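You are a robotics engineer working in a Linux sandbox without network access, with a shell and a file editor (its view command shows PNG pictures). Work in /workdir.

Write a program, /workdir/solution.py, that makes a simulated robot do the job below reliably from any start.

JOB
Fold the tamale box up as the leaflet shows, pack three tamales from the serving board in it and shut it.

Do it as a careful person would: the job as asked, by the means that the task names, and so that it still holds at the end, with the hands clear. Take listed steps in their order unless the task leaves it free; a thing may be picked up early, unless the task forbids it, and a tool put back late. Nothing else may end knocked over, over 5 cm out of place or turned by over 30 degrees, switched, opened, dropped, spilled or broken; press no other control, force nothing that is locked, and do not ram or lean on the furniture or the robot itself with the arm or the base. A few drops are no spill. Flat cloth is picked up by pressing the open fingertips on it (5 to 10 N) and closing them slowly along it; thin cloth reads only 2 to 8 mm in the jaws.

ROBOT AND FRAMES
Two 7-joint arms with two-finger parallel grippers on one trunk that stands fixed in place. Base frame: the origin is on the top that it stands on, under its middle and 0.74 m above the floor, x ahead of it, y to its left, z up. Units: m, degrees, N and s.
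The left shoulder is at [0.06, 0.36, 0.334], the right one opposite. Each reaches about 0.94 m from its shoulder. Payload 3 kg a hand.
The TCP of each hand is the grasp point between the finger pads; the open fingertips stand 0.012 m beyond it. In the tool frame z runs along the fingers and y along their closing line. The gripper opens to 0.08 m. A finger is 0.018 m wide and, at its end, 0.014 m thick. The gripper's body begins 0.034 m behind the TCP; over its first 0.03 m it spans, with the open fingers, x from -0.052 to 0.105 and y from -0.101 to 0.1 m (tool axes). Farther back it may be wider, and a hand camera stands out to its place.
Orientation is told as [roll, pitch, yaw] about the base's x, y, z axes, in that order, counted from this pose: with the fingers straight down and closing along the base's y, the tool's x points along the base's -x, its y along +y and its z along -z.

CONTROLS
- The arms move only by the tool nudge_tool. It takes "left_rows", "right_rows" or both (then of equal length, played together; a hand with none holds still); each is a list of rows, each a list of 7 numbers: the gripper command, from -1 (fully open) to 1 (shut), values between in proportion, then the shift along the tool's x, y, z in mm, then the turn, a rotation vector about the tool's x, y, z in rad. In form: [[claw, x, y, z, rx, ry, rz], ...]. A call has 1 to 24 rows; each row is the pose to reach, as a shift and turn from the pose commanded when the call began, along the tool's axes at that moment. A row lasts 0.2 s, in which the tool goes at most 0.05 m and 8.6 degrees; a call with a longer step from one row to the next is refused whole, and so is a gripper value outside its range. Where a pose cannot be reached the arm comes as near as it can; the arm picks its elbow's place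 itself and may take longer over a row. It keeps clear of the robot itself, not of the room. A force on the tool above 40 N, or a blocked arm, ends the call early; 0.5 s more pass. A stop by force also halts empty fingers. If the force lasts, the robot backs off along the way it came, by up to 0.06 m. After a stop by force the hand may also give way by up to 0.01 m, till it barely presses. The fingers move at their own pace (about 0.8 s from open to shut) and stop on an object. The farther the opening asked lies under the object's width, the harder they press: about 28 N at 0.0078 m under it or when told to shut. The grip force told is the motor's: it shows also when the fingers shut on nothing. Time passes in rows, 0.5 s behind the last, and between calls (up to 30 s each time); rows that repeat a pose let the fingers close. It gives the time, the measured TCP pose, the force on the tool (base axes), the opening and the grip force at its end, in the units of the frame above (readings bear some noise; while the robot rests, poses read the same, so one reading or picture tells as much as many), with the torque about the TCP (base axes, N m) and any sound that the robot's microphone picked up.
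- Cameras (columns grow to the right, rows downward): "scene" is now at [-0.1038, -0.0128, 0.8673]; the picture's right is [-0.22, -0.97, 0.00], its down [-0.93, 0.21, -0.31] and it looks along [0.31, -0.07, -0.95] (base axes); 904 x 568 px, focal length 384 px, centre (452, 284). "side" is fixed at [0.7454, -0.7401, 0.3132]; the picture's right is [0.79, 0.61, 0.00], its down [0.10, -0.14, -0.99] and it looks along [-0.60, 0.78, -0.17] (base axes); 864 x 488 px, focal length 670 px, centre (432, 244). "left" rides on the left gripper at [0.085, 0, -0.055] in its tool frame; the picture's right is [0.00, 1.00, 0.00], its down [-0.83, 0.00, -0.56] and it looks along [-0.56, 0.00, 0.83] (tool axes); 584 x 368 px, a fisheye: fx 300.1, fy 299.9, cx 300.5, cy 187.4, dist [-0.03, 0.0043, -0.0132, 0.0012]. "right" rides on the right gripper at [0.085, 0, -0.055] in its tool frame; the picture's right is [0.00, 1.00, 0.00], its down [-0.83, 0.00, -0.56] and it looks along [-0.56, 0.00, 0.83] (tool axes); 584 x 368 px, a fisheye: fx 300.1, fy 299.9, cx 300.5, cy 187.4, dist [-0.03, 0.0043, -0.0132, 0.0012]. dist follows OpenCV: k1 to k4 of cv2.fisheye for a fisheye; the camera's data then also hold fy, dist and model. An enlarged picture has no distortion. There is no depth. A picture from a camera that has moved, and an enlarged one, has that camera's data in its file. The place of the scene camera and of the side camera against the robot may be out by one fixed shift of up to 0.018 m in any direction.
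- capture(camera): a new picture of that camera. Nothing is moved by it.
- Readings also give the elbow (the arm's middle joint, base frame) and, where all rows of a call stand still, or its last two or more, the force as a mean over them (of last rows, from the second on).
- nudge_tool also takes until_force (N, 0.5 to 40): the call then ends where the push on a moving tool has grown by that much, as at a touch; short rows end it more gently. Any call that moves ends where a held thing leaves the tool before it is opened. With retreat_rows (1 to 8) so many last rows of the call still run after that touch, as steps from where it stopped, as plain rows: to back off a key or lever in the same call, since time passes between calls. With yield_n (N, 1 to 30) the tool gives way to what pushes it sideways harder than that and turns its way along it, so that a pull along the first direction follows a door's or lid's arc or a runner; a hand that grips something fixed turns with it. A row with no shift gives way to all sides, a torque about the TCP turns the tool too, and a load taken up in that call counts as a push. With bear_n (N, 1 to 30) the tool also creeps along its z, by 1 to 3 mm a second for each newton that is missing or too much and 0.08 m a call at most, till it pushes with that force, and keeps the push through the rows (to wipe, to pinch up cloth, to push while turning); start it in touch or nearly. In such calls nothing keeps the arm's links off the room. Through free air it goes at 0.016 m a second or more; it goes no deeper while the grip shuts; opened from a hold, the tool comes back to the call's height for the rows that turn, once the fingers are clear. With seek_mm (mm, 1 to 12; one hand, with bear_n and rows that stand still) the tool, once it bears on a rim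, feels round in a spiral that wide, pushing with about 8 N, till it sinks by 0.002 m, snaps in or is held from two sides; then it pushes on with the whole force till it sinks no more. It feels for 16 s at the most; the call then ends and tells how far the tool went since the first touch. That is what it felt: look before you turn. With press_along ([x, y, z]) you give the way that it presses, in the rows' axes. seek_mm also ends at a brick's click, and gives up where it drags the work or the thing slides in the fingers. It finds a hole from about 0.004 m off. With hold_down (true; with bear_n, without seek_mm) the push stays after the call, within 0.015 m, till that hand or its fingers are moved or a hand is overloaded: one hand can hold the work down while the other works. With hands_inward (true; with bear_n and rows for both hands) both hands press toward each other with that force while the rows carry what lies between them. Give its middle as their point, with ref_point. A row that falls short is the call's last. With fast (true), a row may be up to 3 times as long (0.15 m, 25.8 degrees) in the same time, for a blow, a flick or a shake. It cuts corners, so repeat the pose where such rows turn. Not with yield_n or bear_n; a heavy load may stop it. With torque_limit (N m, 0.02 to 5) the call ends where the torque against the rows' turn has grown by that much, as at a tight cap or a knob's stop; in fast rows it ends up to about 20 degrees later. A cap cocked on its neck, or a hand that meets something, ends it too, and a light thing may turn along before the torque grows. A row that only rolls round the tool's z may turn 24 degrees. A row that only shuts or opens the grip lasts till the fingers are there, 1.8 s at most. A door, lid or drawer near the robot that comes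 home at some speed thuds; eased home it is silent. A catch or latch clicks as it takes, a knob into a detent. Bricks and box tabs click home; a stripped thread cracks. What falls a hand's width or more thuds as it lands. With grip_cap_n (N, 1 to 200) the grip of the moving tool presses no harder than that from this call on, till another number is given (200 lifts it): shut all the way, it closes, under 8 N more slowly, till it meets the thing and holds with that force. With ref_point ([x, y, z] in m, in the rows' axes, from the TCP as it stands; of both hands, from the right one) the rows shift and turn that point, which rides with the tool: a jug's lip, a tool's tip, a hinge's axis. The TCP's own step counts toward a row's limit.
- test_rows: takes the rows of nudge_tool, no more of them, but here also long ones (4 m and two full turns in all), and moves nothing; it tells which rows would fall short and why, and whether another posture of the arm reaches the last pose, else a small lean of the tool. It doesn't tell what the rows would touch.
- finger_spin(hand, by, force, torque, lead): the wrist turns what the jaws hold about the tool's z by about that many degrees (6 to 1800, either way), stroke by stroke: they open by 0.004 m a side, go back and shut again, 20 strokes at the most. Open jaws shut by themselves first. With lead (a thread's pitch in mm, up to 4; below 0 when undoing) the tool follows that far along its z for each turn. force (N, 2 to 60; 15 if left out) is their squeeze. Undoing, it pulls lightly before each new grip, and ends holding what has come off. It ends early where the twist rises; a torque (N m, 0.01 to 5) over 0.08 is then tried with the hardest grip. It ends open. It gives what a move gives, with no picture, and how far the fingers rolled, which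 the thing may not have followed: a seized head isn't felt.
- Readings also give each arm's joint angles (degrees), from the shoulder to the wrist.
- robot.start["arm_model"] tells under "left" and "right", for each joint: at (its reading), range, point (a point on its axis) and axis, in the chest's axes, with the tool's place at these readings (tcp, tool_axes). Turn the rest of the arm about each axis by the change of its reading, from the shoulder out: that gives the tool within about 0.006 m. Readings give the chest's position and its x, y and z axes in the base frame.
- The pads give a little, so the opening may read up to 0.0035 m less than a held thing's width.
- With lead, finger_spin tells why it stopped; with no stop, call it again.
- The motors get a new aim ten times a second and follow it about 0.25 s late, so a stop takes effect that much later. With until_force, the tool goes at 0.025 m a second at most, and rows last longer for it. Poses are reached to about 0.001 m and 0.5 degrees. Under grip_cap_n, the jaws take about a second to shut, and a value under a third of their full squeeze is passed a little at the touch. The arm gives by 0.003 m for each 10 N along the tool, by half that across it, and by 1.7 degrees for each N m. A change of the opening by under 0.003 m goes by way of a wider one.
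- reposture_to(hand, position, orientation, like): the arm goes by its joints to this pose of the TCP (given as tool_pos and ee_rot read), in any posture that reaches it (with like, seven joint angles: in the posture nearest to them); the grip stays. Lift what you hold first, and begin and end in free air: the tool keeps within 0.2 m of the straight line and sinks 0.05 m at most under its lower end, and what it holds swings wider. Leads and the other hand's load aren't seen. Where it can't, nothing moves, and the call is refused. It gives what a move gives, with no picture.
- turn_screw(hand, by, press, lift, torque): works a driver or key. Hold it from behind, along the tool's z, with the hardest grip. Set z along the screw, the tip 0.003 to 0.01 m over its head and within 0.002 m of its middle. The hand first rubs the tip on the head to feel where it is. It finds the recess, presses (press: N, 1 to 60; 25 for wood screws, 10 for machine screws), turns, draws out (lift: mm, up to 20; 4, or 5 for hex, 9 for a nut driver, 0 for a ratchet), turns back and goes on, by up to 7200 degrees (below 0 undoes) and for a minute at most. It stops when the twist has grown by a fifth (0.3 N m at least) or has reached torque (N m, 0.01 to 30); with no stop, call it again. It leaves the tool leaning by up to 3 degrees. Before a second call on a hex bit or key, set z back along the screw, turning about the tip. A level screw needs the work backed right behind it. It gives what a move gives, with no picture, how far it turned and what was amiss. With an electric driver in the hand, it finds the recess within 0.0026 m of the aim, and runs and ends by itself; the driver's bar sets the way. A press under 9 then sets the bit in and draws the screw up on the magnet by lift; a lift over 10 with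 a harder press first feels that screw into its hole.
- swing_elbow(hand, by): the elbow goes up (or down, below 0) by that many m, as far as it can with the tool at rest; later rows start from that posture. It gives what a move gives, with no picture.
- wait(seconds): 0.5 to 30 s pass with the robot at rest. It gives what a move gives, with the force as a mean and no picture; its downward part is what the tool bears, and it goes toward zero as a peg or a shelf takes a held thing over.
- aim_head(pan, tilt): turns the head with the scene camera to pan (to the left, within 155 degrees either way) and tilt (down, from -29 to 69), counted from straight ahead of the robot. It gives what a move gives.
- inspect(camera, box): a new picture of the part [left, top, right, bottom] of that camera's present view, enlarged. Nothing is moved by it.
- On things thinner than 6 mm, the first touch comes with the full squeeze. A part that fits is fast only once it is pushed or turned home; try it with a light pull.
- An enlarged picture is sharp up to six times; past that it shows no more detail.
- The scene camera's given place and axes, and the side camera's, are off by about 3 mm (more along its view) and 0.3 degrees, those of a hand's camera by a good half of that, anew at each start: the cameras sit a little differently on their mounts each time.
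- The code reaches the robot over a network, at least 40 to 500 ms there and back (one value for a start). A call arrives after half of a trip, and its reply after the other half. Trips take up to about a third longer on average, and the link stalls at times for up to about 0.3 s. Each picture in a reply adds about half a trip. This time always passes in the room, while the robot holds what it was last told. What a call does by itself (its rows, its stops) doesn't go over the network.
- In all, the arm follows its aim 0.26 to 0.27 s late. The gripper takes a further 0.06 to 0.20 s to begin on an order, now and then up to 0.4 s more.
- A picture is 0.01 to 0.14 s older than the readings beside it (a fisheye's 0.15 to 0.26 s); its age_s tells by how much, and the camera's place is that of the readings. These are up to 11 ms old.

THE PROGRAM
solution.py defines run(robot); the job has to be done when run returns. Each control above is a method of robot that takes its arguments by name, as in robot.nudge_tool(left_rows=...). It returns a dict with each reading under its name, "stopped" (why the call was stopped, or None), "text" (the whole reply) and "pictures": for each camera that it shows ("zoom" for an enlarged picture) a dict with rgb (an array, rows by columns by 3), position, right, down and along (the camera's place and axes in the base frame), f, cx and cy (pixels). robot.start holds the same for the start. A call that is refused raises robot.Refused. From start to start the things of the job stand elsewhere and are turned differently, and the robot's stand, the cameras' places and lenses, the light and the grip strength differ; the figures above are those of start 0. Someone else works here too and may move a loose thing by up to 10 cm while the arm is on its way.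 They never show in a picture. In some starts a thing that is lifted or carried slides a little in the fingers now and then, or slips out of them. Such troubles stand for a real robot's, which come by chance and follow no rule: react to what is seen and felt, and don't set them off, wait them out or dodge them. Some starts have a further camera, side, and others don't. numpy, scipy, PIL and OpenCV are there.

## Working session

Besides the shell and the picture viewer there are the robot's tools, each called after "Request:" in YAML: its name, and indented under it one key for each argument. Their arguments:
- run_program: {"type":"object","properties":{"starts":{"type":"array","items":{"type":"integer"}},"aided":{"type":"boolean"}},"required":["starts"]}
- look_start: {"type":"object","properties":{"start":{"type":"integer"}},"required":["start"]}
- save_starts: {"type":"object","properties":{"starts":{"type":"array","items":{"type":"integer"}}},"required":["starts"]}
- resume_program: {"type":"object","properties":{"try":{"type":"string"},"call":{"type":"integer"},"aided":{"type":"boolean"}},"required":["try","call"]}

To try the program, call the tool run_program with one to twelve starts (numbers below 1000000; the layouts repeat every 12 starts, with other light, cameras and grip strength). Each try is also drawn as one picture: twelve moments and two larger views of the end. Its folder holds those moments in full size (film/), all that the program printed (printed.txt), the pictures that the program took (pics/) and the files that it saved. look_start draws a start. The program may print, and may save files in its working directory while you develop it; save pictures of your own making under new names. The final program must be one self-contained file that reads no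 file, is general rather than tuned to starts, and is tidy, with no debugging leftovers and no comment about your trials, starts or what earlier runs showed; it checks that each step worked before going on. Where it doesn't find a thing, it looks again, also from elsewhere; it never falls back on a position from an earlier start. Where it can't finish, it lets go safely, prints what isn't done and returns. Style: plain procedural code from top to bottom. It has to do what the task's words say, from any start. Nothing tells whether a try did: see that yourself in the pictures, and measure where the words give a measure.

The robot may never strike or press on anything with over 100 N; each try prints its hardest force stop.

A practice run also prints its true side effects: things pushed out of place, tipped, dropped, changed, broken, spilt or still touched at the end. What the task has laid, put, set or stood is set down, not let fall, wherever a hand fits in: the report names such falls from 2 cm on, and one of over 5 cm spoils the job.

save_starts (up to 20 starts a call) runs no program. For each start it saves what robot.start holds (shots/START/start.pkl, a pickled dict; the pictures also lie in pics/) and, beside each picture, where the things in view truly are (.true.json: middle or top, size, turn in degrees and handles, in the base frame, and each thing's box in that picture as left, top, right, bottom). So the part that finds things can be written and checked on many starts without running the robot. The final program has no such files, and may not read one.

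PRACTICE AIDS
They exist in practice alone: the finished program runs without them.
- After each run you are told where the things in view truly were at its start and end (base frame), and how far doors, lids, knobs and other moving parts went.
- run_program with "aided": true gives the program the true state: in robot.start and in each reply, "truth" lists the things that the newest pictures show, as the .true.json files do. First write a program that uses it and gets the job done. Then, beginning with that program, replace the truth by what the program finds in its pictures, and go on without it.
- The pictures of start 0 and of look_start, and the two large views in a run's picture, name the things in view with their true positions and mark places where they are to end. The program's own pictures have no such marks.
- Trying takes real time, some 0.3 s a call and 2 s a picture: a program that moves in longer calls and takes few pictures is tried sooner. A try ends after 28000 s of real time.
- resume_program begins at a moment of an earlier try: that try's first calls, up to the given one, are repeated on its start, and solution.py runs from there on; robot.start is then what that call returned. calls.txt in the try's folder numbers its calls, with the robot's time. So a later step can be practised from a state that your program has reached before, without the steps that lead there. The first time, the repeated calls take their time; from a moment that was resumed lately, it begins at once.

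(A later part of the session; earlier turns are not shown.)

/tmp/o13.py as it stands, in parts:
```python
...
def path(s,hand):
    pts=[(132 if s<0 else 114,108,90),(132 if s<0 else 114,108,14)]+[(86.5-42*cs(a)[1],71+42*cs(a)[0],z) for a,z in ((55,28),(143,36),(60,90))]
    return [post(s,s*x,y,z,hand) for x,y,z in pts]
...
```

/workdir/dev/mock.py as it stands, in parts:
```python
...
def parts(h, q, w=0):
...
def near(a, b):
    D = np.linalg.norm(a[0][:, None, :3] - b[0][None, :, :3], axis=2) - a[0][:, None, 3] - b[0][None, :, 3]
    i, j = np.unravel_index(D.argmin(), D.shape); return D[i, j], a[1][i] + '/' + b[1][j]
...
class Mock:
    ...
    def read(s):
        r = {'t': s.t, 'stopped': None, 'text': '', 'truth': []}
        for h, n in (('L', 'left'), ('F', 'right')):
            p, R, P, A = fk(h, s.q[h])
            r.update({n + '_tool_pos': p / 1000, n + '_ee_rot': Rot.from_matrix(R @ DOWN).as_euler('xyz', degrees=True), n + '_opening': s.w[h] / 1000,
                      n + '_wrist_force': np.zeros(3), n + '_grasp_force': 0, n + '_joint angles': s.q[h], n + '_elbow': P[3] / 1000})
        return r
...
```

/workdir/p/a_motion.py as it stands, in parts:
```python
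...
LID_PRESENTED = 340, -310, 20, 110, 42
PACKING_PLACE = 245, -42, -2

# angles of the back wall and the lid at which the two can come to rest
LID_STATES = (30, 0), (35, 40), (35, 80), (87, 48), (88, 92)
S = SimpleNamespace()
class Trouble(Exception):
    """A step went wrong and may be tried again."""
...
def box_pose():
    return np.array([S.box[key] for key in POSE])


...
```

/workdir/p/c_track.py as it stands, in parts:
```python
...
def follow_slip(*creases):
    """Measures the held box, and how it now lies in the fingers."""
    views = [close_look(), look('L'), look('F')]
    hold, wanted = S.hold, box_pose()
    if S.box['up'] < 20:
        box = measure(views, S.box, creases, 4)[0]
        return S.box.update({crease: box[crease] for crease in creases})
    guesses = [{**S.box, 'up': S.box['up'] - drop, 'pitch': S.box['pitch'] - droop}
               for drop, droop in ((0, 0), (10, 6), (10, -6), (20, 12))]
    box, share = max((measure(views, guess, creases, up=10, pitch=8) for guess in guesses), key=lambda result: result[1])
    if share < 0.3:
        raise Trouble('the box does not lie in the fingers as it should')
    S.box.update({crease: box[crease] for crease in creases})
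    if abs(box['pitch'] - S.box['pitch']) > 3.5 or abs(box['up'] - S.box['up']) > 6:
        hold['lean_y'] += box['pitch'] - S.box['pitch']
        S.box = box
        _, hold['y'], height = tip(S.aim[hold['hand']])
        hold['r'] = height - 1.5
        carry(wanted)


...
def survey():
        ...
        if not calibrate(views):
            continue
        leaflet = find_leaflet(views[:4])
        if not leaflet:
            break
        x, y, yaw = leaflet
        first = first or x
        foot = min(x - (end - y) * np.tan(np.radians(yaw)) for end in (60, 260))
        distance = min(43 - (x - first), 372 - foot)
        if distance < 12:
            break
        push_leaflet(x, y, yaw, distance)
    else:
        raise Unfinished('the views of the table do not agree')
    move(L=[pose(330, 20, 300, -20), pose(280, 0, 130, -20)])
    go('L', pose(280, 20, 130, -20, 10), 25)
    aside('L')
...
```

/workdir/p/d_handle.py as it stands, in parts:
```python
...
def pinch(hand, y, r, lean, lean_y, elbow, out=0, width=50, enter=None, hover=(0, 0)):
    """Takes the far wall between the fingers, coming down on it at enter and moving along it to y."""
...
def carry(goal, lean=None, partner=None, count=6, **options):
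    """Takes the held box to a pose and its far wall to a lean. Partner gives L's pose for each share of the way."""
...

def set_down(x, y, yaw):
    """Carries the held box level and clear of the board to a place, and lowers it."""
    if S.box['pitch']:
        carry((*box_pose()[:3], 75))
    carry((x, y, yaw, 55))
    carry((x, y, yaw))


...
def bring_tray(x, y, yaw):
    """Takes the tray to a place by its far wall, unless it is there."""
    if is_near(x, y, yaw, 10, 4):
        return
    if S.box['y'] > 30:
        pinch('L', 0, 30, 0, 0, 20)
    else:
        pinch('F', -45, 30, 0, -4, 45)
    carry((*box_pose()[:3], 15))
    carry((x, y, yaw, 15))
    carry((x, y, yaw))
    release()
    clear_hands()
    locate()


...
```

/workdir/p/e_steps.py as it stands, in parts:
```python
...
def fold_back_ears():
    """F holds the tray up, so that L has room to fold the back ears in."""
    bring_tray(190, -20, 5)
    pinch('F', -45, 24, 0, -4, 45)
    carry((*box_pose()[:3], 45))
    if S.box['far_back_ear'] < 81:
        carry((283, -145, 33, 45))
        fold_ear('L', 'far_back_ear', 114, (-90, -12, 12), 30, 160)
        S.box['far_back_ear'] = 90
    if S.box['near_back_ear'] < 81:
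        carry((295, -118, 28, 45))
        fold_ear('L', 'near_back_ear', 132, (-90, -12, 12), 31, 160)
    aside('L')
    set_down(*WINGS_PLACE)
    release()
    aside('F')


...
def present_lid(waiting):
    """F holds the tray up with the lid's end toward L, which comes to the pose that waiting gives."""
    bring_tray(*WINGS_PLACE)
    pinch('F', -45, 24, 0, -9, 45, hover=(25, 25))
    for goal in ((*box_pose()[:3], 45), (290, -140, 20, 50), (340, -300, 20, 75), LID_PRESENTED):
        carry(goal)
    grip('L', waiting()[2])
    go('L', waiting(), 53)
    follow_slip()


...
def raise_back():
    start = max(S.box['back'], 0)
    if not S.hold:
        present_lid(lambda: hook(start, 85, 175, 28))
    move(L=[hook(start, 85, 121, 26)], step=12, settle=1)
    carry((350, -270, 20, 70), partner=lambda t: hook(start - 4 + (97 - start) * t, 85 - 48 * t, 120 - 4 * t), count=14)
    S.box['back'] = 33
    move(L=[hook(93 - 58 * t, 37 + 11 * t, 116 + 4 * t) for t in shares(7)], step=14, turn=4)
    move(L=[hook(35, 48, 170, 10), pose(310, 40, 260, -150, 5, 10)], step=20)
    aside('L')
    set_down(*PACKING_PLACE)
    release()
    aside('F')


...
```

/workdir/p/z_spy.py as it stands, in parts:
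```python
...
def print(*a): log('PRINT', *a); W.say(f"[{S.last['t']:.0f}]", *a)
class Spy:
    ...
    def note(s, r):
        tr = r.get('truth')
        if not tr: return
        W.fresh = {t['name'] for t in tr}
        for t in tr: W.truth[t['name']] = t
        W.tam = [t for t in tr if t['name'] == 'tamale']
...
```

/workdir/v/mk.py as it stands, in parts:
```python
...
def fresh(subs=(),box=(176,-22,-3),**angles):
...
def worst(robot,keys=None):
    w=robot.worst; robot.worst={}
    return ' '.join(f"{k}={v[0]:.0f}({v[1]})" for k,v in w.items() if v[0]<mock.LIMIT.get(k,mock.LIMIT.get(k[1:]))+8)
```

Request:
run_program:
  starts: [48,49,50,53,59,62]
  aided: true

```text
start 48: the program ran to its end; ended at 807 s after 404 calls; force stops 5, the hardest at 40 N; side effects: none; picture: runs/086_start48/film.png
truly, at the start (base frame, m): tamale box middle [0.153, 0.098, 0.002], turned -8.0 degrees; tamale middle [0.072, -0.195, 0.022], turned 5.0 degrees; tamale box inside top [0.153, 0.1, 0.003], turned -8.0 degrees; tamale middle [0.154, -0.195, 0.022], turned 0.0 degrees; tamale middle [0.236, -0.195, 0.022], turned -5.0 degrees; tamale box right side middle [0.265, 0.083, 0.002], turned to -0.0 degrees (shut 90.0, open 0.0); tamale box right back ear middle [0.278, 0.182, 0.002], turned to 0.0 degrees (shut 90.0, open 0.0); tamale box right front ear middle [0.251, -0.016, 0.002], turned to -0.0 degrees (shut 90.0, open 0.0)
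truly, at the end (base frame, m): tamale box middle [0.242, -0.051, 0.002], turned 1.0 degrees; tamale middle [0.295, -0.046, 0.013], turned 1.0 degrees; tamale box inside top [0.242, -0.049, 0.003], turned 1.0 degrees; tamale middle [0.187, -0.05, 0.013], turned 1.0 degrees; tamale middle [0.241, -0.049, 0.013], turned 0.0 degrees; tamale box wall top middle [0.243, -0.122, 0.055], turned to 85.8 degrees (shut 90.0, open 0.0); tamale box right front ear middle [0.301, -0.121, 0.028], turned to 89.6 degrees (shut 90.0, open 0.0); tamale box front wall middle [0.243, -0.125, 0.028], turned to 89.5 degrees (shut 90.0, open 0.0); tamale box inner wall middle [0.243, -0.118, 0.029], turned to 93.4 degrees (shut 90.0, open 0.0); tamale box lid flap middle [0.243, -0.114, 0.031], turned to 87.7 degrees (shut 90.0, open 0.0); tamale box right lid wing middle [0.322, -0.046, 0.034], turned to 93.4 degrees (shut 90.0, open 0.0); tamale box right side middle [0.328, -0.049, 0.028], turned to 89.3 degrees (shut 90.0, open 0.0); tamale box left front ear middle [0.186, -0.123, 0.028], turned to 89.6 degrees (shut 90.0, open 0.0); tamale box lid middle [0.242, -0.045, 0.054], turned to 92.3 degrees (shut 90.0, open 0.0); serving board middle [0.154, -0.195, 0.006], turned 90.0 degrees; tamale box left lid wing middle [0.161, -0.049, 0.034], turned to 93.4 degrees (shut 90.0, open 0.0)
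truly, parts that move: tamale box right side turns from 90 (shut) to 0 (open) degrees: -0 at the start, -0 to 115.3 on the way, 89.3 at the end; tamale box right back ear turns from 90 (shut) to 0 (open) degrees: 0 at the start, 0 to 170.7 on the way, 90 at the end; tamale box right front ear turns from 90 (shut) to 0 (open) degrees: -0 at the start, -0 to 125.9 on the way, 89.6 at the end; tamale box right lid wing turns from 90 (shut) to 0 (open) degrees: 0 at the start, 0 to 172 on the way, 93.4 at the end; tamale box lid flap turns from 90 (shut) to 0 (open) degrees: 0 at the start, 0 to 114.1 on the way, 87.7 at the end; tamale box inner wall turns from 90 (shut) to 0 (open) degrees: -0 at the start, -6.4 to 108.2 on the way, 93.4 at the end; tamale box wall top turns from 90 (shut) to 0 (open) degrees: -0 at the start, -0 to 98 on the way, 85.8 at the end; tamale box front wall turns from 90 (shut) to 0 (open) degrees: -0 at the start, -4.2 to 90.6 on the way, 89.5 at the end
[778] (moved) shut the box
[807] The box is folded, packed with three tamales and shut.

start 49: the program ran to its end; ended at 1025 s after 418 calls; force stops 1, the hardest at 40 N; side effects: none; picture: runs/086_start49/film.png
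truly, at the start (base frame, m): tamale box middle [0.12, -0.138, 0.002], turned -177.0 degrees; tamale middle [0.228, 0.195, 0.022], turned -175.0 degrees; tamale box inside top [0.12, -0.14, 0.003], turned -177.0 degrees; tamale middle [0.064, 0.195, 0.022], turned 175.0 degrees; tamale middle [0.146, 0.195, 0.022], turned -180.0 degrees; box leaflet middle [0.461, -0.203, 0.133], turned -90.0 degrees; tamale box left side middle [0.233, -0.132, 0.002], turned to -0.0 degrees (shut 90.0, open 0.0); tamale box left front ear middle [0.228, -0.032, 0.002], turned to -0.0 degrees (shut 90.0, open 0.0); tamale box left back ear middle [0.238, -0.232, 0.002], turned to 0.0 degrees (shut 90.0, open 0.0)
truly, at the end (base frame, m): tamale box middle [0.247, 0.047, 0.002], turned -179.0 degrees; tamale middle [0.303, 0.046, 0.013], turned -180.0 degrees; tamale box inside top [0.247, 0.045, 0.003], turned -179.0 degrees; tamale middle [0.19, 0.046, 0.013], turned -180.0 degrees; tamale middle [0.247, 0.045, 0.013], turned -179.0 degrees; tamale box wall top middle [0.246, 0.118, 0.055], turned to 86.8 degrees (shut 90.0, open 0.0); tamale box left front ear middle [0.304, 0.119, 0.028], turned to 89.6 degrees (shut 90.0, open 0.0); tamale box front wall middle [0.246, 0.121, 0.028], turned to 89.5 degrees (shut 90.0, open 0.0); tamale box lid flap middle [0.246, 0.11, 0.032], turned to 87.5 degrees (shut 90.0, open 0.0); tamale box inner wall middle [0.246, 0.114, 0.029], turned to 92.4 degrees (shut 90.0, open 0.0); box leaflet middle [0.461, -0.203, 0.133], turned -90.0 degrees; tamale box left lid wing middle [0.327, 0.044, 0.034], turned to 95.3 degrees (shut 90.0, open 0.0); tamale box left side middle [0.334, 0.048, 0.028], turned to 89.3 degrees (shut 90.0, open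 0.0); tamale box right front ear middle [0.189, 0.117, 0.028], turned to 89.6 degrees (shut 90.0, open 0.0); tamale box lid middle [0.247, 0.04, 0.054], turned to 92.3 degrees (shut 90.0, open 0.0); serving board middle [0.146, 0.195, 0.006], turned -90.0 degrees
truly, parts that move: tamale box left side turns from 90 (shut) to 0 (open) degrees: -0 at the start, -0 to 115.2 on the way, 89.3 at the end; tamale box left front ear turns from 90 (shut) to 0 (open) degrees: -0 at the start, -0 to 129.7 on the way, 89.6 at the end; tamale box left back ear turns from 90 (shut) to 0 (open) degrees: 0 at the start, 0 to 170 on the way, 90 at the end; tamale box left lid wing turns from 90 (shut) to 0 (open) degrees: 0 at the start, 0 to 172 on the way, 95.3 at the end; tamale box inner wall turns from 90 (shut) to 0 (open) degrees: -0 at the start, -6.7 to 108.7 on the way, 92.4 at the end; tamale box wall top turns from 90 (shut) to 0 (open) degrees: -0 at the start, -0 to 97.8 on the way, 86.8 at the end; tamale box front wall turns from 90 (shut) to 0 (open) degrees: -0 at the start, -2.8 to 90.5 on the way, 89.5 at the end; tamale box back wall turns from 90 (shut) to 0 (open) degrees: -0 at the start, -3.3 to 90.5 on the way, 87.9 at the end
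[581] Trying to fold the near wing: the card is not bent far enough.
[1024] The box is folded, packed with three tamales and shut.

start 50: the program ran to its end; ended at 851 s after 409 calls; force stops 1, the hardest at 40 N; side effects: none; picture: runs/086_start50/film.png
truly, at the start (base frame, m): tamale box middle [0.138, -0.144, 0.002], turned 171.0 degrees; tamale middle [0.178, 0.195, 0.022], turned -175.0 degrees; tamale box inside top [0.137, -0.145, 0.003], turned 171.0 degrees; tamale middle [0.014, 0.195, 0.022], turned 175.0 degrees; tamale middle [0.096, 0.195, 0.022], turned -180.0 degrees; box leaflet middle [0.411, -0.19, 0.133], turned -90.0 degrees
truly, at the end (base frame, m): tamale box middle [0.246, 0.045, 0.002], turned -178.0 degrees; tamale middle [0.298, 0.044, 0.013], turned -177.0 degrees; tamale box inside top [0.246, 0.044, 0.003], turned -178.0 degrees; tamale middle [0.192, 0.039, 0.013], turned -177.0 degrees; tamale middle [0.246, 0.043, 0.013], turned -177.0 degrees; tamale box wall top middle [0.243, 0.116, 0.055], turned to 83.1 degrees (shut 90.0, open 0.0); tamale box left front ear middle [0.3, 0.119, 0.028], turned to 89.6 degrees (shut 90.0, open 0.0); tamale box front wall middle [0.243, 0.12, 0.028], turned to 89.5 degrees (shut 90.0, open 0.0); box leaflet middle [0.455, -0.191, 0.133], turned -90.0 degrees; tamale box inner wall middle [0.243, 0.113, 0.029], turned to 96.0 degrees (shut 90.0, open 0.0); tamale box lid flap middle [0.243, 0.108, 0.031], turned to 87.3 degrees (shut 90.0, open 0.0); tamale box left lid wing middle [0.327, 0.045, 0.034], turned to 94.2 degrees (shut 90.0, open 0.0); tamale box left side middle [0.333, 0.049, 0.028], turned to 89.3 degrees (shut 90.0, open 0.0);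 tamale box right front ear middle [0.186, 0.114, 0.028], turned to 89.6 degrees (shut 90.0, open 0.0); tamale box lid middle [0.246, 0.039, 0.054], turned to 92.5 degrees (shut 90.0, open 0.0); tamale box left back ear middle [0.306, -0.023, 0.028], turned to 90.1 degrees (shut 90.0, open 0.0)
truly, parts that move: tamale box left lid wing turns from 90 (shut) to 0 (open) degrees: 0 at the start, 0 to 172 on the way, 94.2 at the end; tamale box left back ear turns from 90 (shut) to 0 (open) degrees: 0 at the start, 0 to 172 on the way, 90.1 at the end; tamale box inner wall turns from 90 (shut) to 0 (open) degrees: -0 at the start, -6.7 to 107.7 on the way, 96 at the end; tamale box left front ear turns from 90 (shut) to 0 (open) degrees: -0 at the start, -0 to 128.5 on the way, 89.6 at the end; tamale box wall top turns from 90 (shut) to 0 (open) degrees: -0 at the start, -0 to 98.1 on the way, 83.1 at the end; tamale box front wall turns from 90 (shut) to 0 (open) degrees: -0 at the start, -4.2 to 90.6 on the way, 89.5 at the end; tamale box left side turns from 90 (shut) to 0 (open) degrees: -0 at the start, -0 to 115 on the way, 89.3 at the end; tamale box right front ear turns from 90 (shut) to 0 (open) degrees: -0 at the start, -35.2 to 122 on the way, 89.6 at the end
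[851] The box is folded, packed with three tamales and shut.

start 53: the program ran to its end; ended at 985 s after 443 calls; force stops 2, the hardest at 40 N; side effects: none; picture: runs/086_start53/film.png
truly, at the start (base frame, m): tamale box middle [0.189, -0.141, 0.002], turned -176.0 degrees; tamale middle [0.146, 0.195, 0.022], turned -180.0 degrees; tamale box inside top [0.189, -0.143, 0.003], turned -176.0 degrees; tamale middle [0.064, 0.195, 0.022], turned 175.0 degrees; tamale middle [0.228, 0.195, 0.022], turned -175.0 degrees; box leaflet middle [0.451, -0.234, 0.133], turned -87.0 degrees
truly, at the end (base frame, m): tamale box middle [0.24, 0.005, 0.002], turned 108.0 degrees; tamale middle [0.254, -0.047, 0.013], turned 109.0 degrees; tamale box inside top [0.238, 0.004, 0.003], turned 108.0 degrees; tamale middle [0.22, 0.059, 0.013], turned 109.0 degrees; tamale middle [0.236, 0.006, 0.013], turned 109.0 degrees; tamale box right front ear middle [0.29, 0.081, 0.028], turned to 89.6 degrees (shut 90.0, open 0.0); box leaflet middle [0.479, -0.232, 0.133], turned -86.0 degrees; tamale box left lid wing middle [0.197, -0.094, 0.106], turned to 94.5 degrees (shut 90.0, open 0.0); tamale box wall top middle [0.308, 0.026, 0.055], turned to 83.1 degrees (shut 90.0, open 0.0); tamale box lid flap middle [0.169, -0.018, 0.197], turned to -18.4 degrees (shut 90.0, open 0.0); tamale box right side middle [0.213, 0.087, 0.028], turned to 89.8 degrees (shut 90.0, open 0.0); tamale box front wall middle [0.311, 0.027, 0.028], turned to 89.5 degrees (shut 90.0, open 0.0); tamale box inner wall middle [0.304, 0.025, 0.029], turned to 96.1 degrees (shut 90.0, open 0.0); tamale box right lid wing middle [0.147, 0.061, 0.106], turned to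 88.2 degrees (shut 90.0, open 0.0); serving board middle [0.149, 0.211, 0.006], turned -86.0 degrees; tamale box left side middle [0.267, -0.078, 0.028], turned to 89.8 degrees (shut 90.0, open 0.0)
truly, parts that move: tamale box left lid wing turns from 90 (shut) to 0 (open) degrees: 0 at the start, 0 to 172 on the way, 94.5 at the end; tamale box left back ear turns from 90 (shut) to 0 (open) degrees: 0 at the start, 0 to 172 on the way, 88.6 at the end; tamale box lid flap turns from 90 (shut) to 0 (open) degrees: 0 at the start, -70.8 to 115.7 on the way, -18.4 at the end; tamale box lid turns from 90 (shut) to 0 (open) degrees: 0 at the start, -1.3 to 95.6 on the way, 55.7 at the end; tamale box inner wall turns from 90 (shut) to 0 (open) degrees: -0 at the start, -7.3 to 108.1 on the way, 96.1 at the end; tamale box left front ear turns from 90 (shut) to 0 (open) degrees: -0 at the start, -0 to 127 on the way, 89.6 at the end; tamale box wall top turns from 90 (shut) to 0 (open) degrees: -0 at the start, -0 to 97.8 on the way, 83.1 at the end; tamale box front wall turns from 90 (shut) to 0 (open) degrees: -0 at the start, -6.3 to 90.5 on the way, 89.5 at the end
[900] Trying to shut the box: the card is not bent far enough.
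[927] Trying to shut the box: the far wall is not between the fingers.
[952] Trying to shut the box: the far wall is not between the fingers.
[977] Trying to shut the box: the far wall is not between the fingers.
[984] Stopped: four attempts failed. Not done: shut the box.

start 59: the program ran to its end; ended at 772 s after 366 calls; force stops 1, the hardest at 40 N; side effects: tamale board was pushed out of place; picture: runs/086_start59/film.png
truly, at the start (base frame, m): tamale box middle [0.165, 0.16, 0.002], turned 21.0 degrees; tamale middle [0.154, -0.195, 0.022], turned 0.0 degrees; tamale box inside top [0.164, 0.161, 0.003], turned 21.0 degrees; tamale middle [0.236, -0.195, 0.022], turned -5.0 degrees; tamale middle [0.072, -0.195, 0.022], turned 5.0 degrees; tamale box right front ear middle [0.306, 0.105, 0.002], turned to -0.0 degrees (shut 90.0, open 0.0); tamale box right side middle [0.271, 0.199, 0.002], turned to -0.0 degrees (shut 90.0, open 0.0); tamale box right back ear middle [0.236, 0.293, 0.002], turned to 0.0 degrees (shut 90.0, open 0.0)
truly, at the end (base frame, m): tamale box middle [0.245, -0.042, 0.002], turned -2.0 degrees; tamale middle [0.28, -0.04, 0.013], turned -2.0 degrees; tamale box inside top [0.245, -0.041, 0.003], turned -2.0 degrees; tamale middle [0.179, -0.299, 0.022], turned -20.0 degrees; tamale middle [0.102, -0.271, 0.022], turned -15.0 degrees; tamale box lid flap middle [0.254, 0.193, 0.126], turned to 57.3 degrees (shut 90.0, open 0.0); tamale box right lid wing middle [0.332, 0.124, 0.086], turned to 95.0 degrees (shut 90.0, open 0.0); tamale box wall top middle [0.242, -0.113, 0.055], turned to 82.2 degrees (shut 90.0, open 0.0); tamale box right front ear middle [0.3, -0.115, 0.028],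 turned to 89.6 degrees (shut 90.0, open 0.0); tamale box front wall middle [0.242, -0.117, 0.028], turned to 89.5 degrees (shut 90.0, open 0.0); tamale box inner wall middle [0.242, -0.109, 0.029], turned to 96.9 degrees (shut 90.0, open 0.0); tamale box lid middle [0.252, 0.135, 0.067], turned to 0.0 degrees (shut 90.0, open 0.0); tamale box right side middle [0.332, -0.046, 0.028], turned to 89.4 degrees (shut 90.0, open 0.0); tamale box left front ear middle [0.185, -0.111, 0.029], turned to 89.6 degrees (shut 90.0, open 0.0); serving board middle [0.179, -0.299, 0.006], turned 70.0 degrees; tamale box left lid wing middle [0.171, 0.13, 0.086], turned to 93.1 degrees (shut 90.0, open 0.0)
truly, parts that move: tamale box right front ear turns from 90 (shut) to 0 (open) degrees: -0 at the start, -0 to 131.1 on the way, 89.6 at the end; tamale box right side turns from 90 (shut) to 0 (open) degrees: -0 at the start, -0 to 114.7 on the way, 89.4 at the end; tamale box right back ear turns from 90 (shut) to 0 (open) degrees: 0 at the start, 0 to 170.9 on the way, 89.3 at the end; tamale box right lid wing turns from 90 (shut) to 0 (open) degrees: 0 at the start, 0 to 172 on the way, 95 at the end; tamale box inner wall turns from 90 (shut) to 0 (open) degrees: -0 at the start, -7 to 109.5 on the way, 96.9 at the end; tamale box wall top turns from 90 (shut) to 0 (open) degrees: -0 at the start, -0 to 98 on the way, 82.2 at the end; tamale box front wall turns from 90 (shut) to 0 (open) degrees: -0 at the start, -4.6 to 90.5 on the way, 89.5 at the end; tamale box left front ear turns from 90 (shut) to 0 (open) degrees: -0 at the start, -34 to 126.2 on the way, 89.6 at the end
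[708] Trying to pack three tamales: a pose is out of reach.
[727] Trying to pack three tamales: a pose is out of reach.
[746] Trying to pack three tamales: a pose is out of reach.
[765] Trying to pack three tamales: a pose is out of reach.
[772] Stopped: four attempts failed. Not done: pack three tamales, shut the box.

start 62: the program ran to its end; ended at 1012 s after 407 calls; force stops 1, the hardest at 40 N; side effects: none; picture: runs/086_start62/film.png
truly, at the start (base frame, m): tamale box middle [0.138, -0.144, 0.002], turned 171.0 degrees; tamale middle [0.178, 0.195, 0.022], turned -175.0 degrees; tamale box inside top [0.137, -0.145, 0.003], turned 171.0 degrees; tamale middle [0.014, 0.195, 0.022], turned 175.0 degrees; tamale middle [0.096, 0.195, 0.022], turned -180.0 degrees; box leaflet middle [0.411, -0.19, 0.133], turned -90.0 degrees; door lever middle [0.722, 0.612, 0.281], turned to -0.0 degrees (shut 0.0, open 40.0); tamale box left front ear middle [0.265, -0.063, 0.002], turned to -0.0 degrees (shut 90.0, open 0.0)
truly, at the end (base frame, m): tamale box middle [0.248, 0.044, 0.002], turned -178.0 degrees; tamale middle [0.304, 0.044, 0.013], turned -177.0 degrees; tamale box inside top [0.248, 0.043, 0.003], turned -178.0 degrees; tamale middle [0.191, 0.04, 0.013], turned -177.0 degrees; tamale middle [0.248, 0.043, 0.013], turned -178.0 degrees; tamale box wall top middle [0.246, 0.115, 0.055], turned to 82.3 degrees (shut 90.0, open 0.0); tamale box left front ear middle [0.303, 0.117, 0.028], turned to 89.6 degrees (shut 90.0, open 0.0); tamale box front wall middle [0.245, 0.119, 0.028], turned to 89.5 degrees (shut 90.0, open 0.0); tamale box inner wall middle [0.246, 0.112, 0.029], turned to 96.8 degrees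 (shut 90.0, open 0.0); box leaflet middle [0.458, -0.19, 0.133], turned -90.0 degrees; tamale box lid flap middle [0.246, 0.107, 0.03], turned to 86.6 degrees (shut 90.0, open 0.0); tamale box left lid wing middle [0.328, 0.043, 0.033], turned to 96.1 degrees (shut 90.0, open 0.0); tamale box left side middle [0.334, 0.047, 0.028], turned to 89.4 degrees (shut 90.0, open 0.0); tamale box right front ear middle [0.188, 0.114, 0.028], turned to 89.6 degrees (shut 90.0, open 0.0); tamale box lid middle [0.248, 0.037, 0.053], turned to 93.2 degrees (shut 90.0, open 0.0); tamale box left back ear middle [0.307, -0.025, 0.028], turned to 89.5 degrees (shut 90.0, open 0.0)
truly, parts that move: door lever turns from 0 (shut) to 40 (open) degrees: -0 at the start, -0 to -0 on the way, -0 at the end; tamale box left front ear turns from 90 (shut) to 0 (open) degrees: -0 at the start, -0 to 127.2 on the way, 89.6 at the end; tamale box left lid wing turns from 90 (shut) to 0 (open) degrees: 0 at the start, 0 to 172 on the way, 96.1 at the end; tamale box left back ear turns from 90 (shut) to 0 (open) degrees: 0 at the start, -0.2 to 171.3 on the way, 89.5 at the end; tamale box inner wall turns from 90 (shut) to 0 (open) degrees: -0 at the start, -6.8 to 108.9 on the way, 96.8 at the end; tamale box wall top turns from 90 (shut) to 0 (open) degrees: -0 at the start, -0 to 97.9 on the way, 82.3 at the end; tamale box front wall turns from 90 (shut) to 0 (open) degrees: -0 at the start, -4.9 to 90.6 on the way, 89.5 at the end; tamale box left side turns from 90 (shut) to 0 (open) degrees: -0 at the start, -0 to 112 on the way, 89.4 at the end
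[1011] The box is folded, packed with three tamales and shut.
```

```bash
cd /workdir; c(){ cut -c1-135; }; echo "# 53"; sed -n '/== shut/,/PRINT/p' runs/086_start53/log.txt | grep -v "measure" | c; grep -B12 -m1 "PRINT Trying to shut" runs/086_start53/log.txt | grep measure | tail -2|c; echo "# 59"; grep -B7 -A3 -m1 "MOVED serving" runs/086_start59/log.txt | c; grep -m2 -B2 SHORT runs/086_start59/log.txt | c; echo "# 49"; sed -n '/== fold the near wing/,/PRINT/p' runs/086_start49/log.txt | tail -17 | c; grep -h "MOVED box leaf" runs/086_start62/log.txt | c
```

```text
# 53
== shut the box t=825.0
shut:1422 t=832 L=85,233,270 f=0,0,0 w=0.0 F=239,-351,280 f=-0,0,0 w=77.8 |  box=242,-41,-2
shut:1423 t=836 go F  |  box=242,-41,-2
shut:1425 t=839 F=91,-83,12 f=0,-0,0 w=77.8 |  box=242,-41,-2
shut:1429 t=842 go L  |  box=242,-40,-2
shut:1430 t=845 L=15,255,83 f=0,-1,-1 w=0.0 | flap=64 box=242,-40,-2
shut:1431 t=851 L=15,64,175 f=0,1,-0 w=0.0 | back=90 lid=7 flap=-22 box=241,-43,1 tilt=1
shut:1433 t=856 L=9,8,121 f=-12,2,2 w=0.0 | lid=58 Nw=92 flap=-57 box=231,-34,69 tilt=1
shut:1439 t=860 L=15,45,105 f=-1,-1,1 w=78.4 | lid=74 Nw=87 flap=-10 box=230,-10,73
shut:1442 t=863 F=91,-124,88 f=-0,-0,-0 w=77.9 |  box=230,-10,73
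   STOP in row 13 (right hand): the force on the tool passed its limit at 40 N (the readings are from after th
shut:1443 t=870 L=15,51,74 f=-1,10,36 w=67.4 | Fbe=90 back=88 lid=96 flap=-71 box=230,-11,72
shut:1448 t=872 F=90,-91,98 f=1,-0,-1 w=77.9 |  box=230,-11,72
shut:1450 t=874 F=89,-76,85 f=0,-0,0 w=77.9 |  box=230,-11,73
shut:1450 t=876 F=90,-70,84 f=0,-0,0 w=77.9 |  box=230,-12,73
shut:1450 t=878 F=90,-62,83 f=0,0,0 w=77.9 |  box=230,-12,73
shut:1452 t=880 L=15,48,71 f=-1,7,32 w=67.8 F=91,-65,72 f=0,0,-0 w=77.9 |  box=230,-12,73
shut:1452 t=882 L=15,45,69 f=-3,2,27 w=67.2 F=91,-69,60 f=-0,0,-0 w=77.9 |  box=231,-13,73
shut:1452 t=884 L=15,44,67 f=-5,1,24 w=67.3 F=91,-69,52 f=-0,-0,-0 w=77.9 |  box=231,-13,73
shut:1453 t=887 F=91,-111,113 f=1,1,0 w=77.9 |  box=231,-13,73
shut:1454 t=889 L=14,42,57 f=-3,-4,15 w=65.2 |  box=231,-14,72
shut:1455 t=890 L=14,47,58 f=0,-3,8 w=75.5 |  box=231,-4,72
shut:1456 t=893 L=15,49,125 f=-0,0,1 w=75.9 | lid=66 flap=-22 box=232,-3,72
shut:1457 t=898 go L  | Nbe=89 MOVED serving board [3.0 16.0 0.0] box=232,-3,72
shut:1458 t=900 go F  | flap=-18 box=232,-3,72
PRINT Trying to shut the box: the card is not bent far enough.
   measure #89 S share=0.21 err [-17.1 14.8 -51.2] back=93(88) lid=46(66) cpu=0.7
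   measure #89 S share=0.69 err [10.6 -13.0 -93.1] back=78(88) lid=97(66) cpu=0.7
# 59
fold_ear:994 t=422 L=-47,36,42 f=2,0,-0 w=39.8 | Nbe=172 box=302,-125,29 up=49 tilt=9
fold_ear:996 t=425 L=-25,97,99 f=0,-1,-0 w=39.8 | Nbe=90 box=302,-124,28 up=49 tilt=9
fold_back_ears:1217 t=428 go L  |  box=302,-123,28 up=49 tilt=9
set_down:949 t=433 F=86,-41,68 f=-0,0,-1 w=2.1 |  box=179,-31,-2 up=58 tilt=9
set_down:950 t=435 F=86,-41,68 f=0,0,-1 w=2.0 | back=4 box=174,-29,-3 up=11 tilt=7
release:955 t=437 F=97,-41,69 f=0,0,0 w=60.0 |  box=175,-30,-3
release:957 t=439 F=96,-46,86 f=-0,-0,0 w=60.0 |  box=175,-30,-3
fold_back_ears:1220 t=442 go F  | MOVED serving board [25.0 -104.0 0.0] box=175,-30,-3
   measure #43 S share=0.99 err [-0.6 1.5 0.2] Fbe=91(89) Nbe=91(90) cpu=0.7
== fold the near wing t=441.8
ready_for_wing:1225 t=444 L=150,225,270 f=0,0,0 w=0.1 F=170,-194,190 f=0,-0,0 w=0.0 |  box=175,-30,-3
take_tamale:1339 t=700 L=82,234,270 f=0,-0,-0 w=57.9 |  box=245,-42,-2
   REFUSED reposture_to it found no way there; nothing moved
   SHORT left  row 22 (row 22: the arm would meet the other arm; short by 0.006 m and 1.0 degrees)
take_tamale:1340 t=706 L=-54,-253,132 f=-0,1,-1 w=57.9 |  box=245,-42,-2
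   REFUSED reposture_to it found no way there; nothing moved
   SHORT left  row 1 (row 1: the arm would meet the robot's body; short by 0.004 m and 1.0 degrees)
# 49
bear:835 t=535 L=60,208,6 f=-5,4,22 w=0.1 |  box=177,-20,-4
raise_panel:868 t=539 F=-139,206,1 f=-3,0,-0 w=0.0 |  box=178,-21,-4
raise_panel:874 t=541 F=-138,206,1 f=-5,-1,0 w=0.0 |  box=178,-21,-4
raise_panel:874 t=542 F=-138,205,1 f=-6,1,-1 w=0.0 |  box=179,-21,-4
raise_panel:878 t=547 F=-114,205,38 f=-3,-1,-1 w=0.0 | Fw=2 Nw=63 box=180,-21,-4
raise_panel:880 t=550 F=-143,206,24 f=-0,-0,0 w=0.0 | Nw=30 box=180,-21,-4
raise_panel:881 t=552 F=-143,207,6 f=-0,0,0 w=0.0 |  box=180,-21,-4
raise_panel:883 t=557 F=-82,206,31 f=-4,0,-1 w=0.0 | Nw=108 box=180,-21,-4 tilt=1
raise_panel:886 t=562 F=-44,207,14 f=-3,-1,2 w=0.0 | Nw=167 box=180,-21,-4
raise_panel:889 t=564 F=-43,207,12 f=-3,-1,5 w=0.0 | Nw=172 box=180,-21,-4
raise_panel:893 t=569 F=-117,207,72 f=-1,0,-1 w=0.0 | Nw=96 box=180,-21,-4
fold_near_wing:1235 t=572 L=59,208,72 f=-0,1,-0 w=0.1 |  box=179,-21,-4
fold_near_wing:1236 t=574 go L  |  box=179,-21,-4
fold_near_wing:1237 t=577 go F  |  box=179,-21,-4
fold_near_wing:1238 t=581 go F  |  box=179,-21,-4
   measure #47 S share=1.00 err [-0.2 0.1 -0.1] Nw=76(96) cpu=0.4
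PRINT Trying to fold the near wing: the card is not bent far enough.
push_leaflet:756 t=45 F=227,10,16 f=-2,1,3 w=80.2 | MOVED box leaflet [46.0 0.0 0.0] box=138,144,9
```

```bash
cd /workdir; sed -n '/== fold the back ears/,/== fold the near/p' runs/086_start59/log.txt | uniq | head -36 | cut -c1-125; grep -c "held thing" runs/08[56]*/log.txt | tr '\n' ' ' | sed 's/runs.08._start//g; s/.log.txt//g'
```

```text
== fold the back ears in t=362.9
pinch:913 t=365 F=127,-221,190 f=0,-0,0 w=50.3 |  box=190,-23,5
pinch:914 t=367 go F  |  box=190,-23,5
   measure #36 SF share=0.95 err [-0.7 1.7 0.1]  cpu=0.1
pinch:916 t=370 F=87,-45,26 f=0,-1,-0 w=50.3 |  box=190,-23,5
pinch:918 t=372 F=87,-45,26 f=-0,-0,-0 w=24.0 |  box=190,-23,5
pinch:919 t=376 F=87,-45,25 f=0,-0,0 w=2.7 |  box=189,-23,5
fold_back_ears:1209 t=378 F=86,-46,25 f=-0,-0,-0 w=2.0 |  box=191,-27,5 up=13 tilt=3
fold_back_ears:1211 t=383 F=86,-45,25 f=0,1,0 w=2.1 | back=-2 TAM 180,-298,22 TAM 257,-326,22 TAM 103,-271,22 box=287,-147,32
fold_ear:988 t=384 L=226,252,225 f=0,0,-0 w=39.9 |  box=287,-147,32 up=13 tilt=3
fold_ear:989 t=387 go L  |  box=287,-147,32 up=14 tilt=3
   measure #39 SLF share=0.40 err [-7.6 -3.6 -2.1 -5.3 -0.5]  cpu=0.2
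   measure #39 SLF share=0.38 err [-8.0 -4.4 -2.4 -5.5 -0.6]  cpu=0.2
   measure #39 SLF share=0.39 err [-7.9 -4.1 -2.3 -5.4 -0.6]  cpu=0.2
   measure #39 SLF share=0.41 err [-7.9 -2.8 -1.9 -5.5 -0.6]  cpu=0.2
follow_slip:668 t=391 F=87,-39,63 f=0,-1,-0 w=2.1 |  box=286,-141,33 up=47 tilt=5
fold_ear:992 t=393 L=87,110,9 f=-1,-1,-0 w=39.9 | back=-4 box=288,-142,33 up=43 tilt=7
fold_ear:993 t=396 L=23,93,25 f=0,1,-1 w=40.0 | Fbe=75 box=284,-145,33 up=49 tilt=3
fold_ear:994 t=400 L=47,36,30 f=-0,0,0 w=39.9 | Fbe=171 box=288,-142,33 up=43 tilt=7
fold_ear:996 t=404 L=27,97,87 f=1,0,-1 w=40.0 | Fbe=90 box=288,-143,33 up=43 tilt=7
fold_back_ears:1215 t=406 F=86,-39,62 f=-0,0,-1 w=2.1 |  box=300,-118,28 up=43 tilt=7
fold_ear:988 t=407 L=-5,81,87 f=-0,0,0 w=40.0 |  box=300,-118,28 up=43 tilt=7
fold_ear:989 t=408 go L  |  box=300,-118,28 up=43 tilt=7
   measure #42 SLF share=0.34 err [-6.7 4.0 1.9 -1.4 8.2]  cpu=0.2
   measure #42 SLF share=0.33 err [-2.2 -2.0 0.1 -6.2 -3.4]  cpu=0.2
   measure #42 SLF share=0.34 err [-6.7 4.0 1.9 -1.4 8.2]  cpu=0.2
   measure #42 SLF share=0.33 err [-2.2 -2.0 0.1 -6.2 -3.4]  cpu=0.2
follow_slip:668 t=412 F=87,-41,69 f=-0,-0,-0 w=2.1 |  box=304,-123,29 up=47 tilt=10
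fold_ear:992 t=414 L=-106,108,20 f=-0,1,0 w=40.0 |  box=304,-123,29 up=47 tilt=10
fold_ear:993 t=418 L=-24,92,35 f=0,0,-0 w=40.1 | Nbe=70 box=303,-123,28 up=48 tilt=9
fold_ear:994 t=422 L=-47,36,42 f=2,0,-0 w=39.8 | Nbe=172 box=302,-125,29 up=49 tilt=9
fold_ear:996 t=425 L=-25,97,99 f=0,-1,-0 w=39.8 | Nbe=90 box=302,-124,28 up=49 tilt=9
fold_back_ears:1217 t=428 go L  |  box=302,-123,28 up=49 tilt=9
set_down:949 t=433 F=86,-41,68 f=-0,0,-1 w=2.1 |  box=179,-31,-2 up=58 tilt=9
set_down:950 t=435 F=86,-41,68 f=0,0,-1 w=2.0 | back=4 box=174,-29,-3 up=11 tilt=7
release:955 t=437 F=97,-41,69 f=0,0,0 w=60.0 |  box=175,-30,-3
36:1 37:1 38:2 39:1 40:2 41:4 42:3 43:2 44:1 45:2 46:1 47:0 48:1 49:2 50:2 53:2 59:2 62:1 
```

```bash
cd /workdir; python3 - <<'P'
def sub(f,a,b,n=1):
    s=open(f).read(); assert s.count(a)>=1,(f,a); open(f,'w').write(s.replace(a,b))
A,C,D,E='p/a_motion.py','p/c_track.py','p/d_handle.py','p/e_steps.py'
sub(A,"PACKING_PLACE = 245, -42, -2\n","PACKING_PLACE = 245, -42, -2\nOVER_BOARD = 80\n")
sub(C,"((0, 0), (10, 6), (10, -6), (20, 12))","((0, 0), (10, 6), (10, -6), (20, 12), (26, 0))")
sub(C,"        hold['r'] = height - 1.5\n        carry(wanted)\n","        hold['r'] = min(height - 1.5, 52)\n        carry(wanted)\n    if hold['r'] > 42:\n        raise Trouble('the box has slid to the tips of the fingers')\n")
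sub(C,"min(43 - (x - first)","min(41 - (x - first)")
sub(D,'''def set_down(x, y, yaw):
    """Carries the held box level and clear of the board to a place, and lowers it."""
    if S.box['pitch']:
        carry((*box_pose()[:3], 75))
    carry((x, y, yaw, 55))
''','''def hoist():
    """Lifts the held box so high that it clears the board even if it slides in the fingers."""
    carry((*box_pose()[:3], OVER_BOARD))
    follow_slip()


def set_down(x, y, yaw):
    """Carries the held box level and clear of the board to a place, and lowers it."""
    carry((*box_pose()[:3], OVER_BOARD))
    carry((x, y, yaw, OVER_BOARD))
''')
sub(D,'''        pinch('L', 0, 30, 0, 0, 20)
    else:
        pinch('F', -45, 30, 0, -4, 45)
    carry((*box_pose()[:3], 15))
    carry((x, y, yaw, 15))
    carry((x, y, yaw))
''','''        pinch('L', 0, 30, 0, 0, 20)
        carry((x, y, yaw))
    else:
        pinch('F', -45, 24, 0, -4, 45)
        hoist()
        set_down(x, y, yaw)
''')
sub(E,"    carry((*box_pose()[:3], 45))\n    if S.box['far_back_ear']","    hoist()\n    if S.box['far_back_ear']")
sub(E,"(283, -145, 33, 45)","(283, -145, 33, OVER_BOARD)")
sub(E,"(295, -118, 28, 45)","(295, -118, 28, OVER_BOARD)")
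sub(E,"    for goal in ((*box_pose()[:3], 45), (290, -140, 20, 50), (340, -300, 20, 75), LID_PRESENTED):","    hoist()\n    for goal in ((290, -140, 20, OVER_BOARD), (340, -300, 20, OVER_BOARD), LID_PRESENTED):")
sub(E,"carry((350, -270, 20, 70), partner","carry((350, -270, 20, OVER_BOARD), partner")
P
export OMP_NUM_THREADS=1; python3 v/mock2.py | sed -n '/back ears/,/near wing/p;/the flap/,/pack/p' | cut -c1-120; ./mk.sh dev; python3 v/mock2.py | sed -n '/back ears/,/near wing/p;/the flap/,/pack/p' | cut -c1-120
cat > /tmp/sh.py <<'E'
import sys,itertools; sys.path.insert(0,'/workdir/v')
from mk import *
g,r=fresh(box=(245,-40,-2)); S=g['S']; r.foot=354; q0=dict(r.q)
def card(back,lid):
    P=g['placed'](g['frames']({**S.box,'back':back,'lid':lid,'flap':59,'far_wing':94,'near_wing':94})); m=np.isin(g['OWNER'],[12,13,14]); return np.c_[P[m],np.zeros(m.sum())],['']*m.sum()
def test(x,lx,ly,s):
    worst_c=[]
    for back,t in ((32,0),(42,.17),(55,.4),(70,.65),(91,1)):
        l=ly+(24-ly)*min(1,2*t); lxx=lx+(12-lx)*t*t
        slope=max(back,90-l); c,n=g['cs'](slope); N=np.array([0,n,-c]); pt=np.array([x,*g['lid_point'](back,0,137)])-(137-s)*np.array([0,c,n])
        goal=g['against'](pt+1.5*N,[N],-95,lxx,l); r.q=dict(q0); r.q['L']=g['joints_for']('L',goal,35); r.w['L']=0; r.note(['L'])
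        body=mock.parts('L',r.q['L'])['hand'][:20]; worst_c.append(round(mock.near((body,['']*20),card(back,0))[0]))
    return worst_c,worst(r)
for a in [(15,22,12,128),(40,18,16,128),(45,16,16,128),(45,18,20,128),(55,14,16,128),(55,14,20,128),(55,18,22,128),(60,12,18,128)]: print(a,*test(*a))
E
python3 /tmp/sh.py
```

```text
== fold the back ears in 413
   wander [40. -0. 14.]
fold_ear:994 arms=24(hand/hand)
   wander [43. -3. -9.]
set_down:949 Fself=51(strip/l2)
== fold the near wing 492
== fold the flap 641
   wander [49. -0. 15.]
pinch:916 Fself=46(strip/l2)
present_lid:1276 Fself=48(strip/l2)
present_lid:1276 Fself=49(strip/l2)
   wander [ 79.   5. -11.]
== raise the back wall 702
raise_back:1299 arms=24(hand/wrist)
== pack three tamales 737
1520 /tmp/final.py
== fold the back ears in 413
   wander [40. -0. 14.]
fold_ear:1002 arms=24(hand/hand)
   wander [41.  1. -6.]
set_down:957 Fself=48(strip/l2)
set_down:958 Fself=48(strip/l2)
== fold the near wing 496
== fold the flap 646
   wander [49. -0. 15.]
pinch:919 Fself=46(strip/l2)
hoist:950 Fself=36(strip/l2)
present_lid:1285 Fself=37(strip/l2)
   wander [ 79.   5. -11.]
== raise the back wall 708
== pack three tamales 747
(15, 22, 12, 128) [-3, 2, 11, 22, 31] Lself=49(wrist/l2) Llim=2(j4)
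(40, 18, 16, 128) [4, 4, 13, 26, 36] Lself=51(wrist/l2) Lleaf=6(hand) Llim=4(j4)
(45, 16, 16, 128) [4, 5, 13, 26, 37] Lself=47(wrist/l2) Lleaf=4(hand) Llim=4(j4)
(45, 18, 20, 128) [4, 5, 13, 26, 37] Lself=54(wrist/l2) Lleaf=1(hand) Llim=4(j4)
(55, 14, 16, 128) [5, 7, 14, 27, 38] Lself=47(strip/l2) Lleaf=-2(hand) Llim=5(j4)
(55, 14, 20, 128) [6, 8, 15, 27, 38] Lself=46(wrist/l2) Lleaf=-2(hand) Llim=4(j4)
(55, 18, 22, 128) [8, 9, 16, 27, 38] Lleaf=-8(hand) Llim=5(j4)
(60, 12, 18, 128) [8, 9, 16, 28, 39] Lself=42(strip/l2) Lleaf=-4(hand) Llim=4(j4)
```

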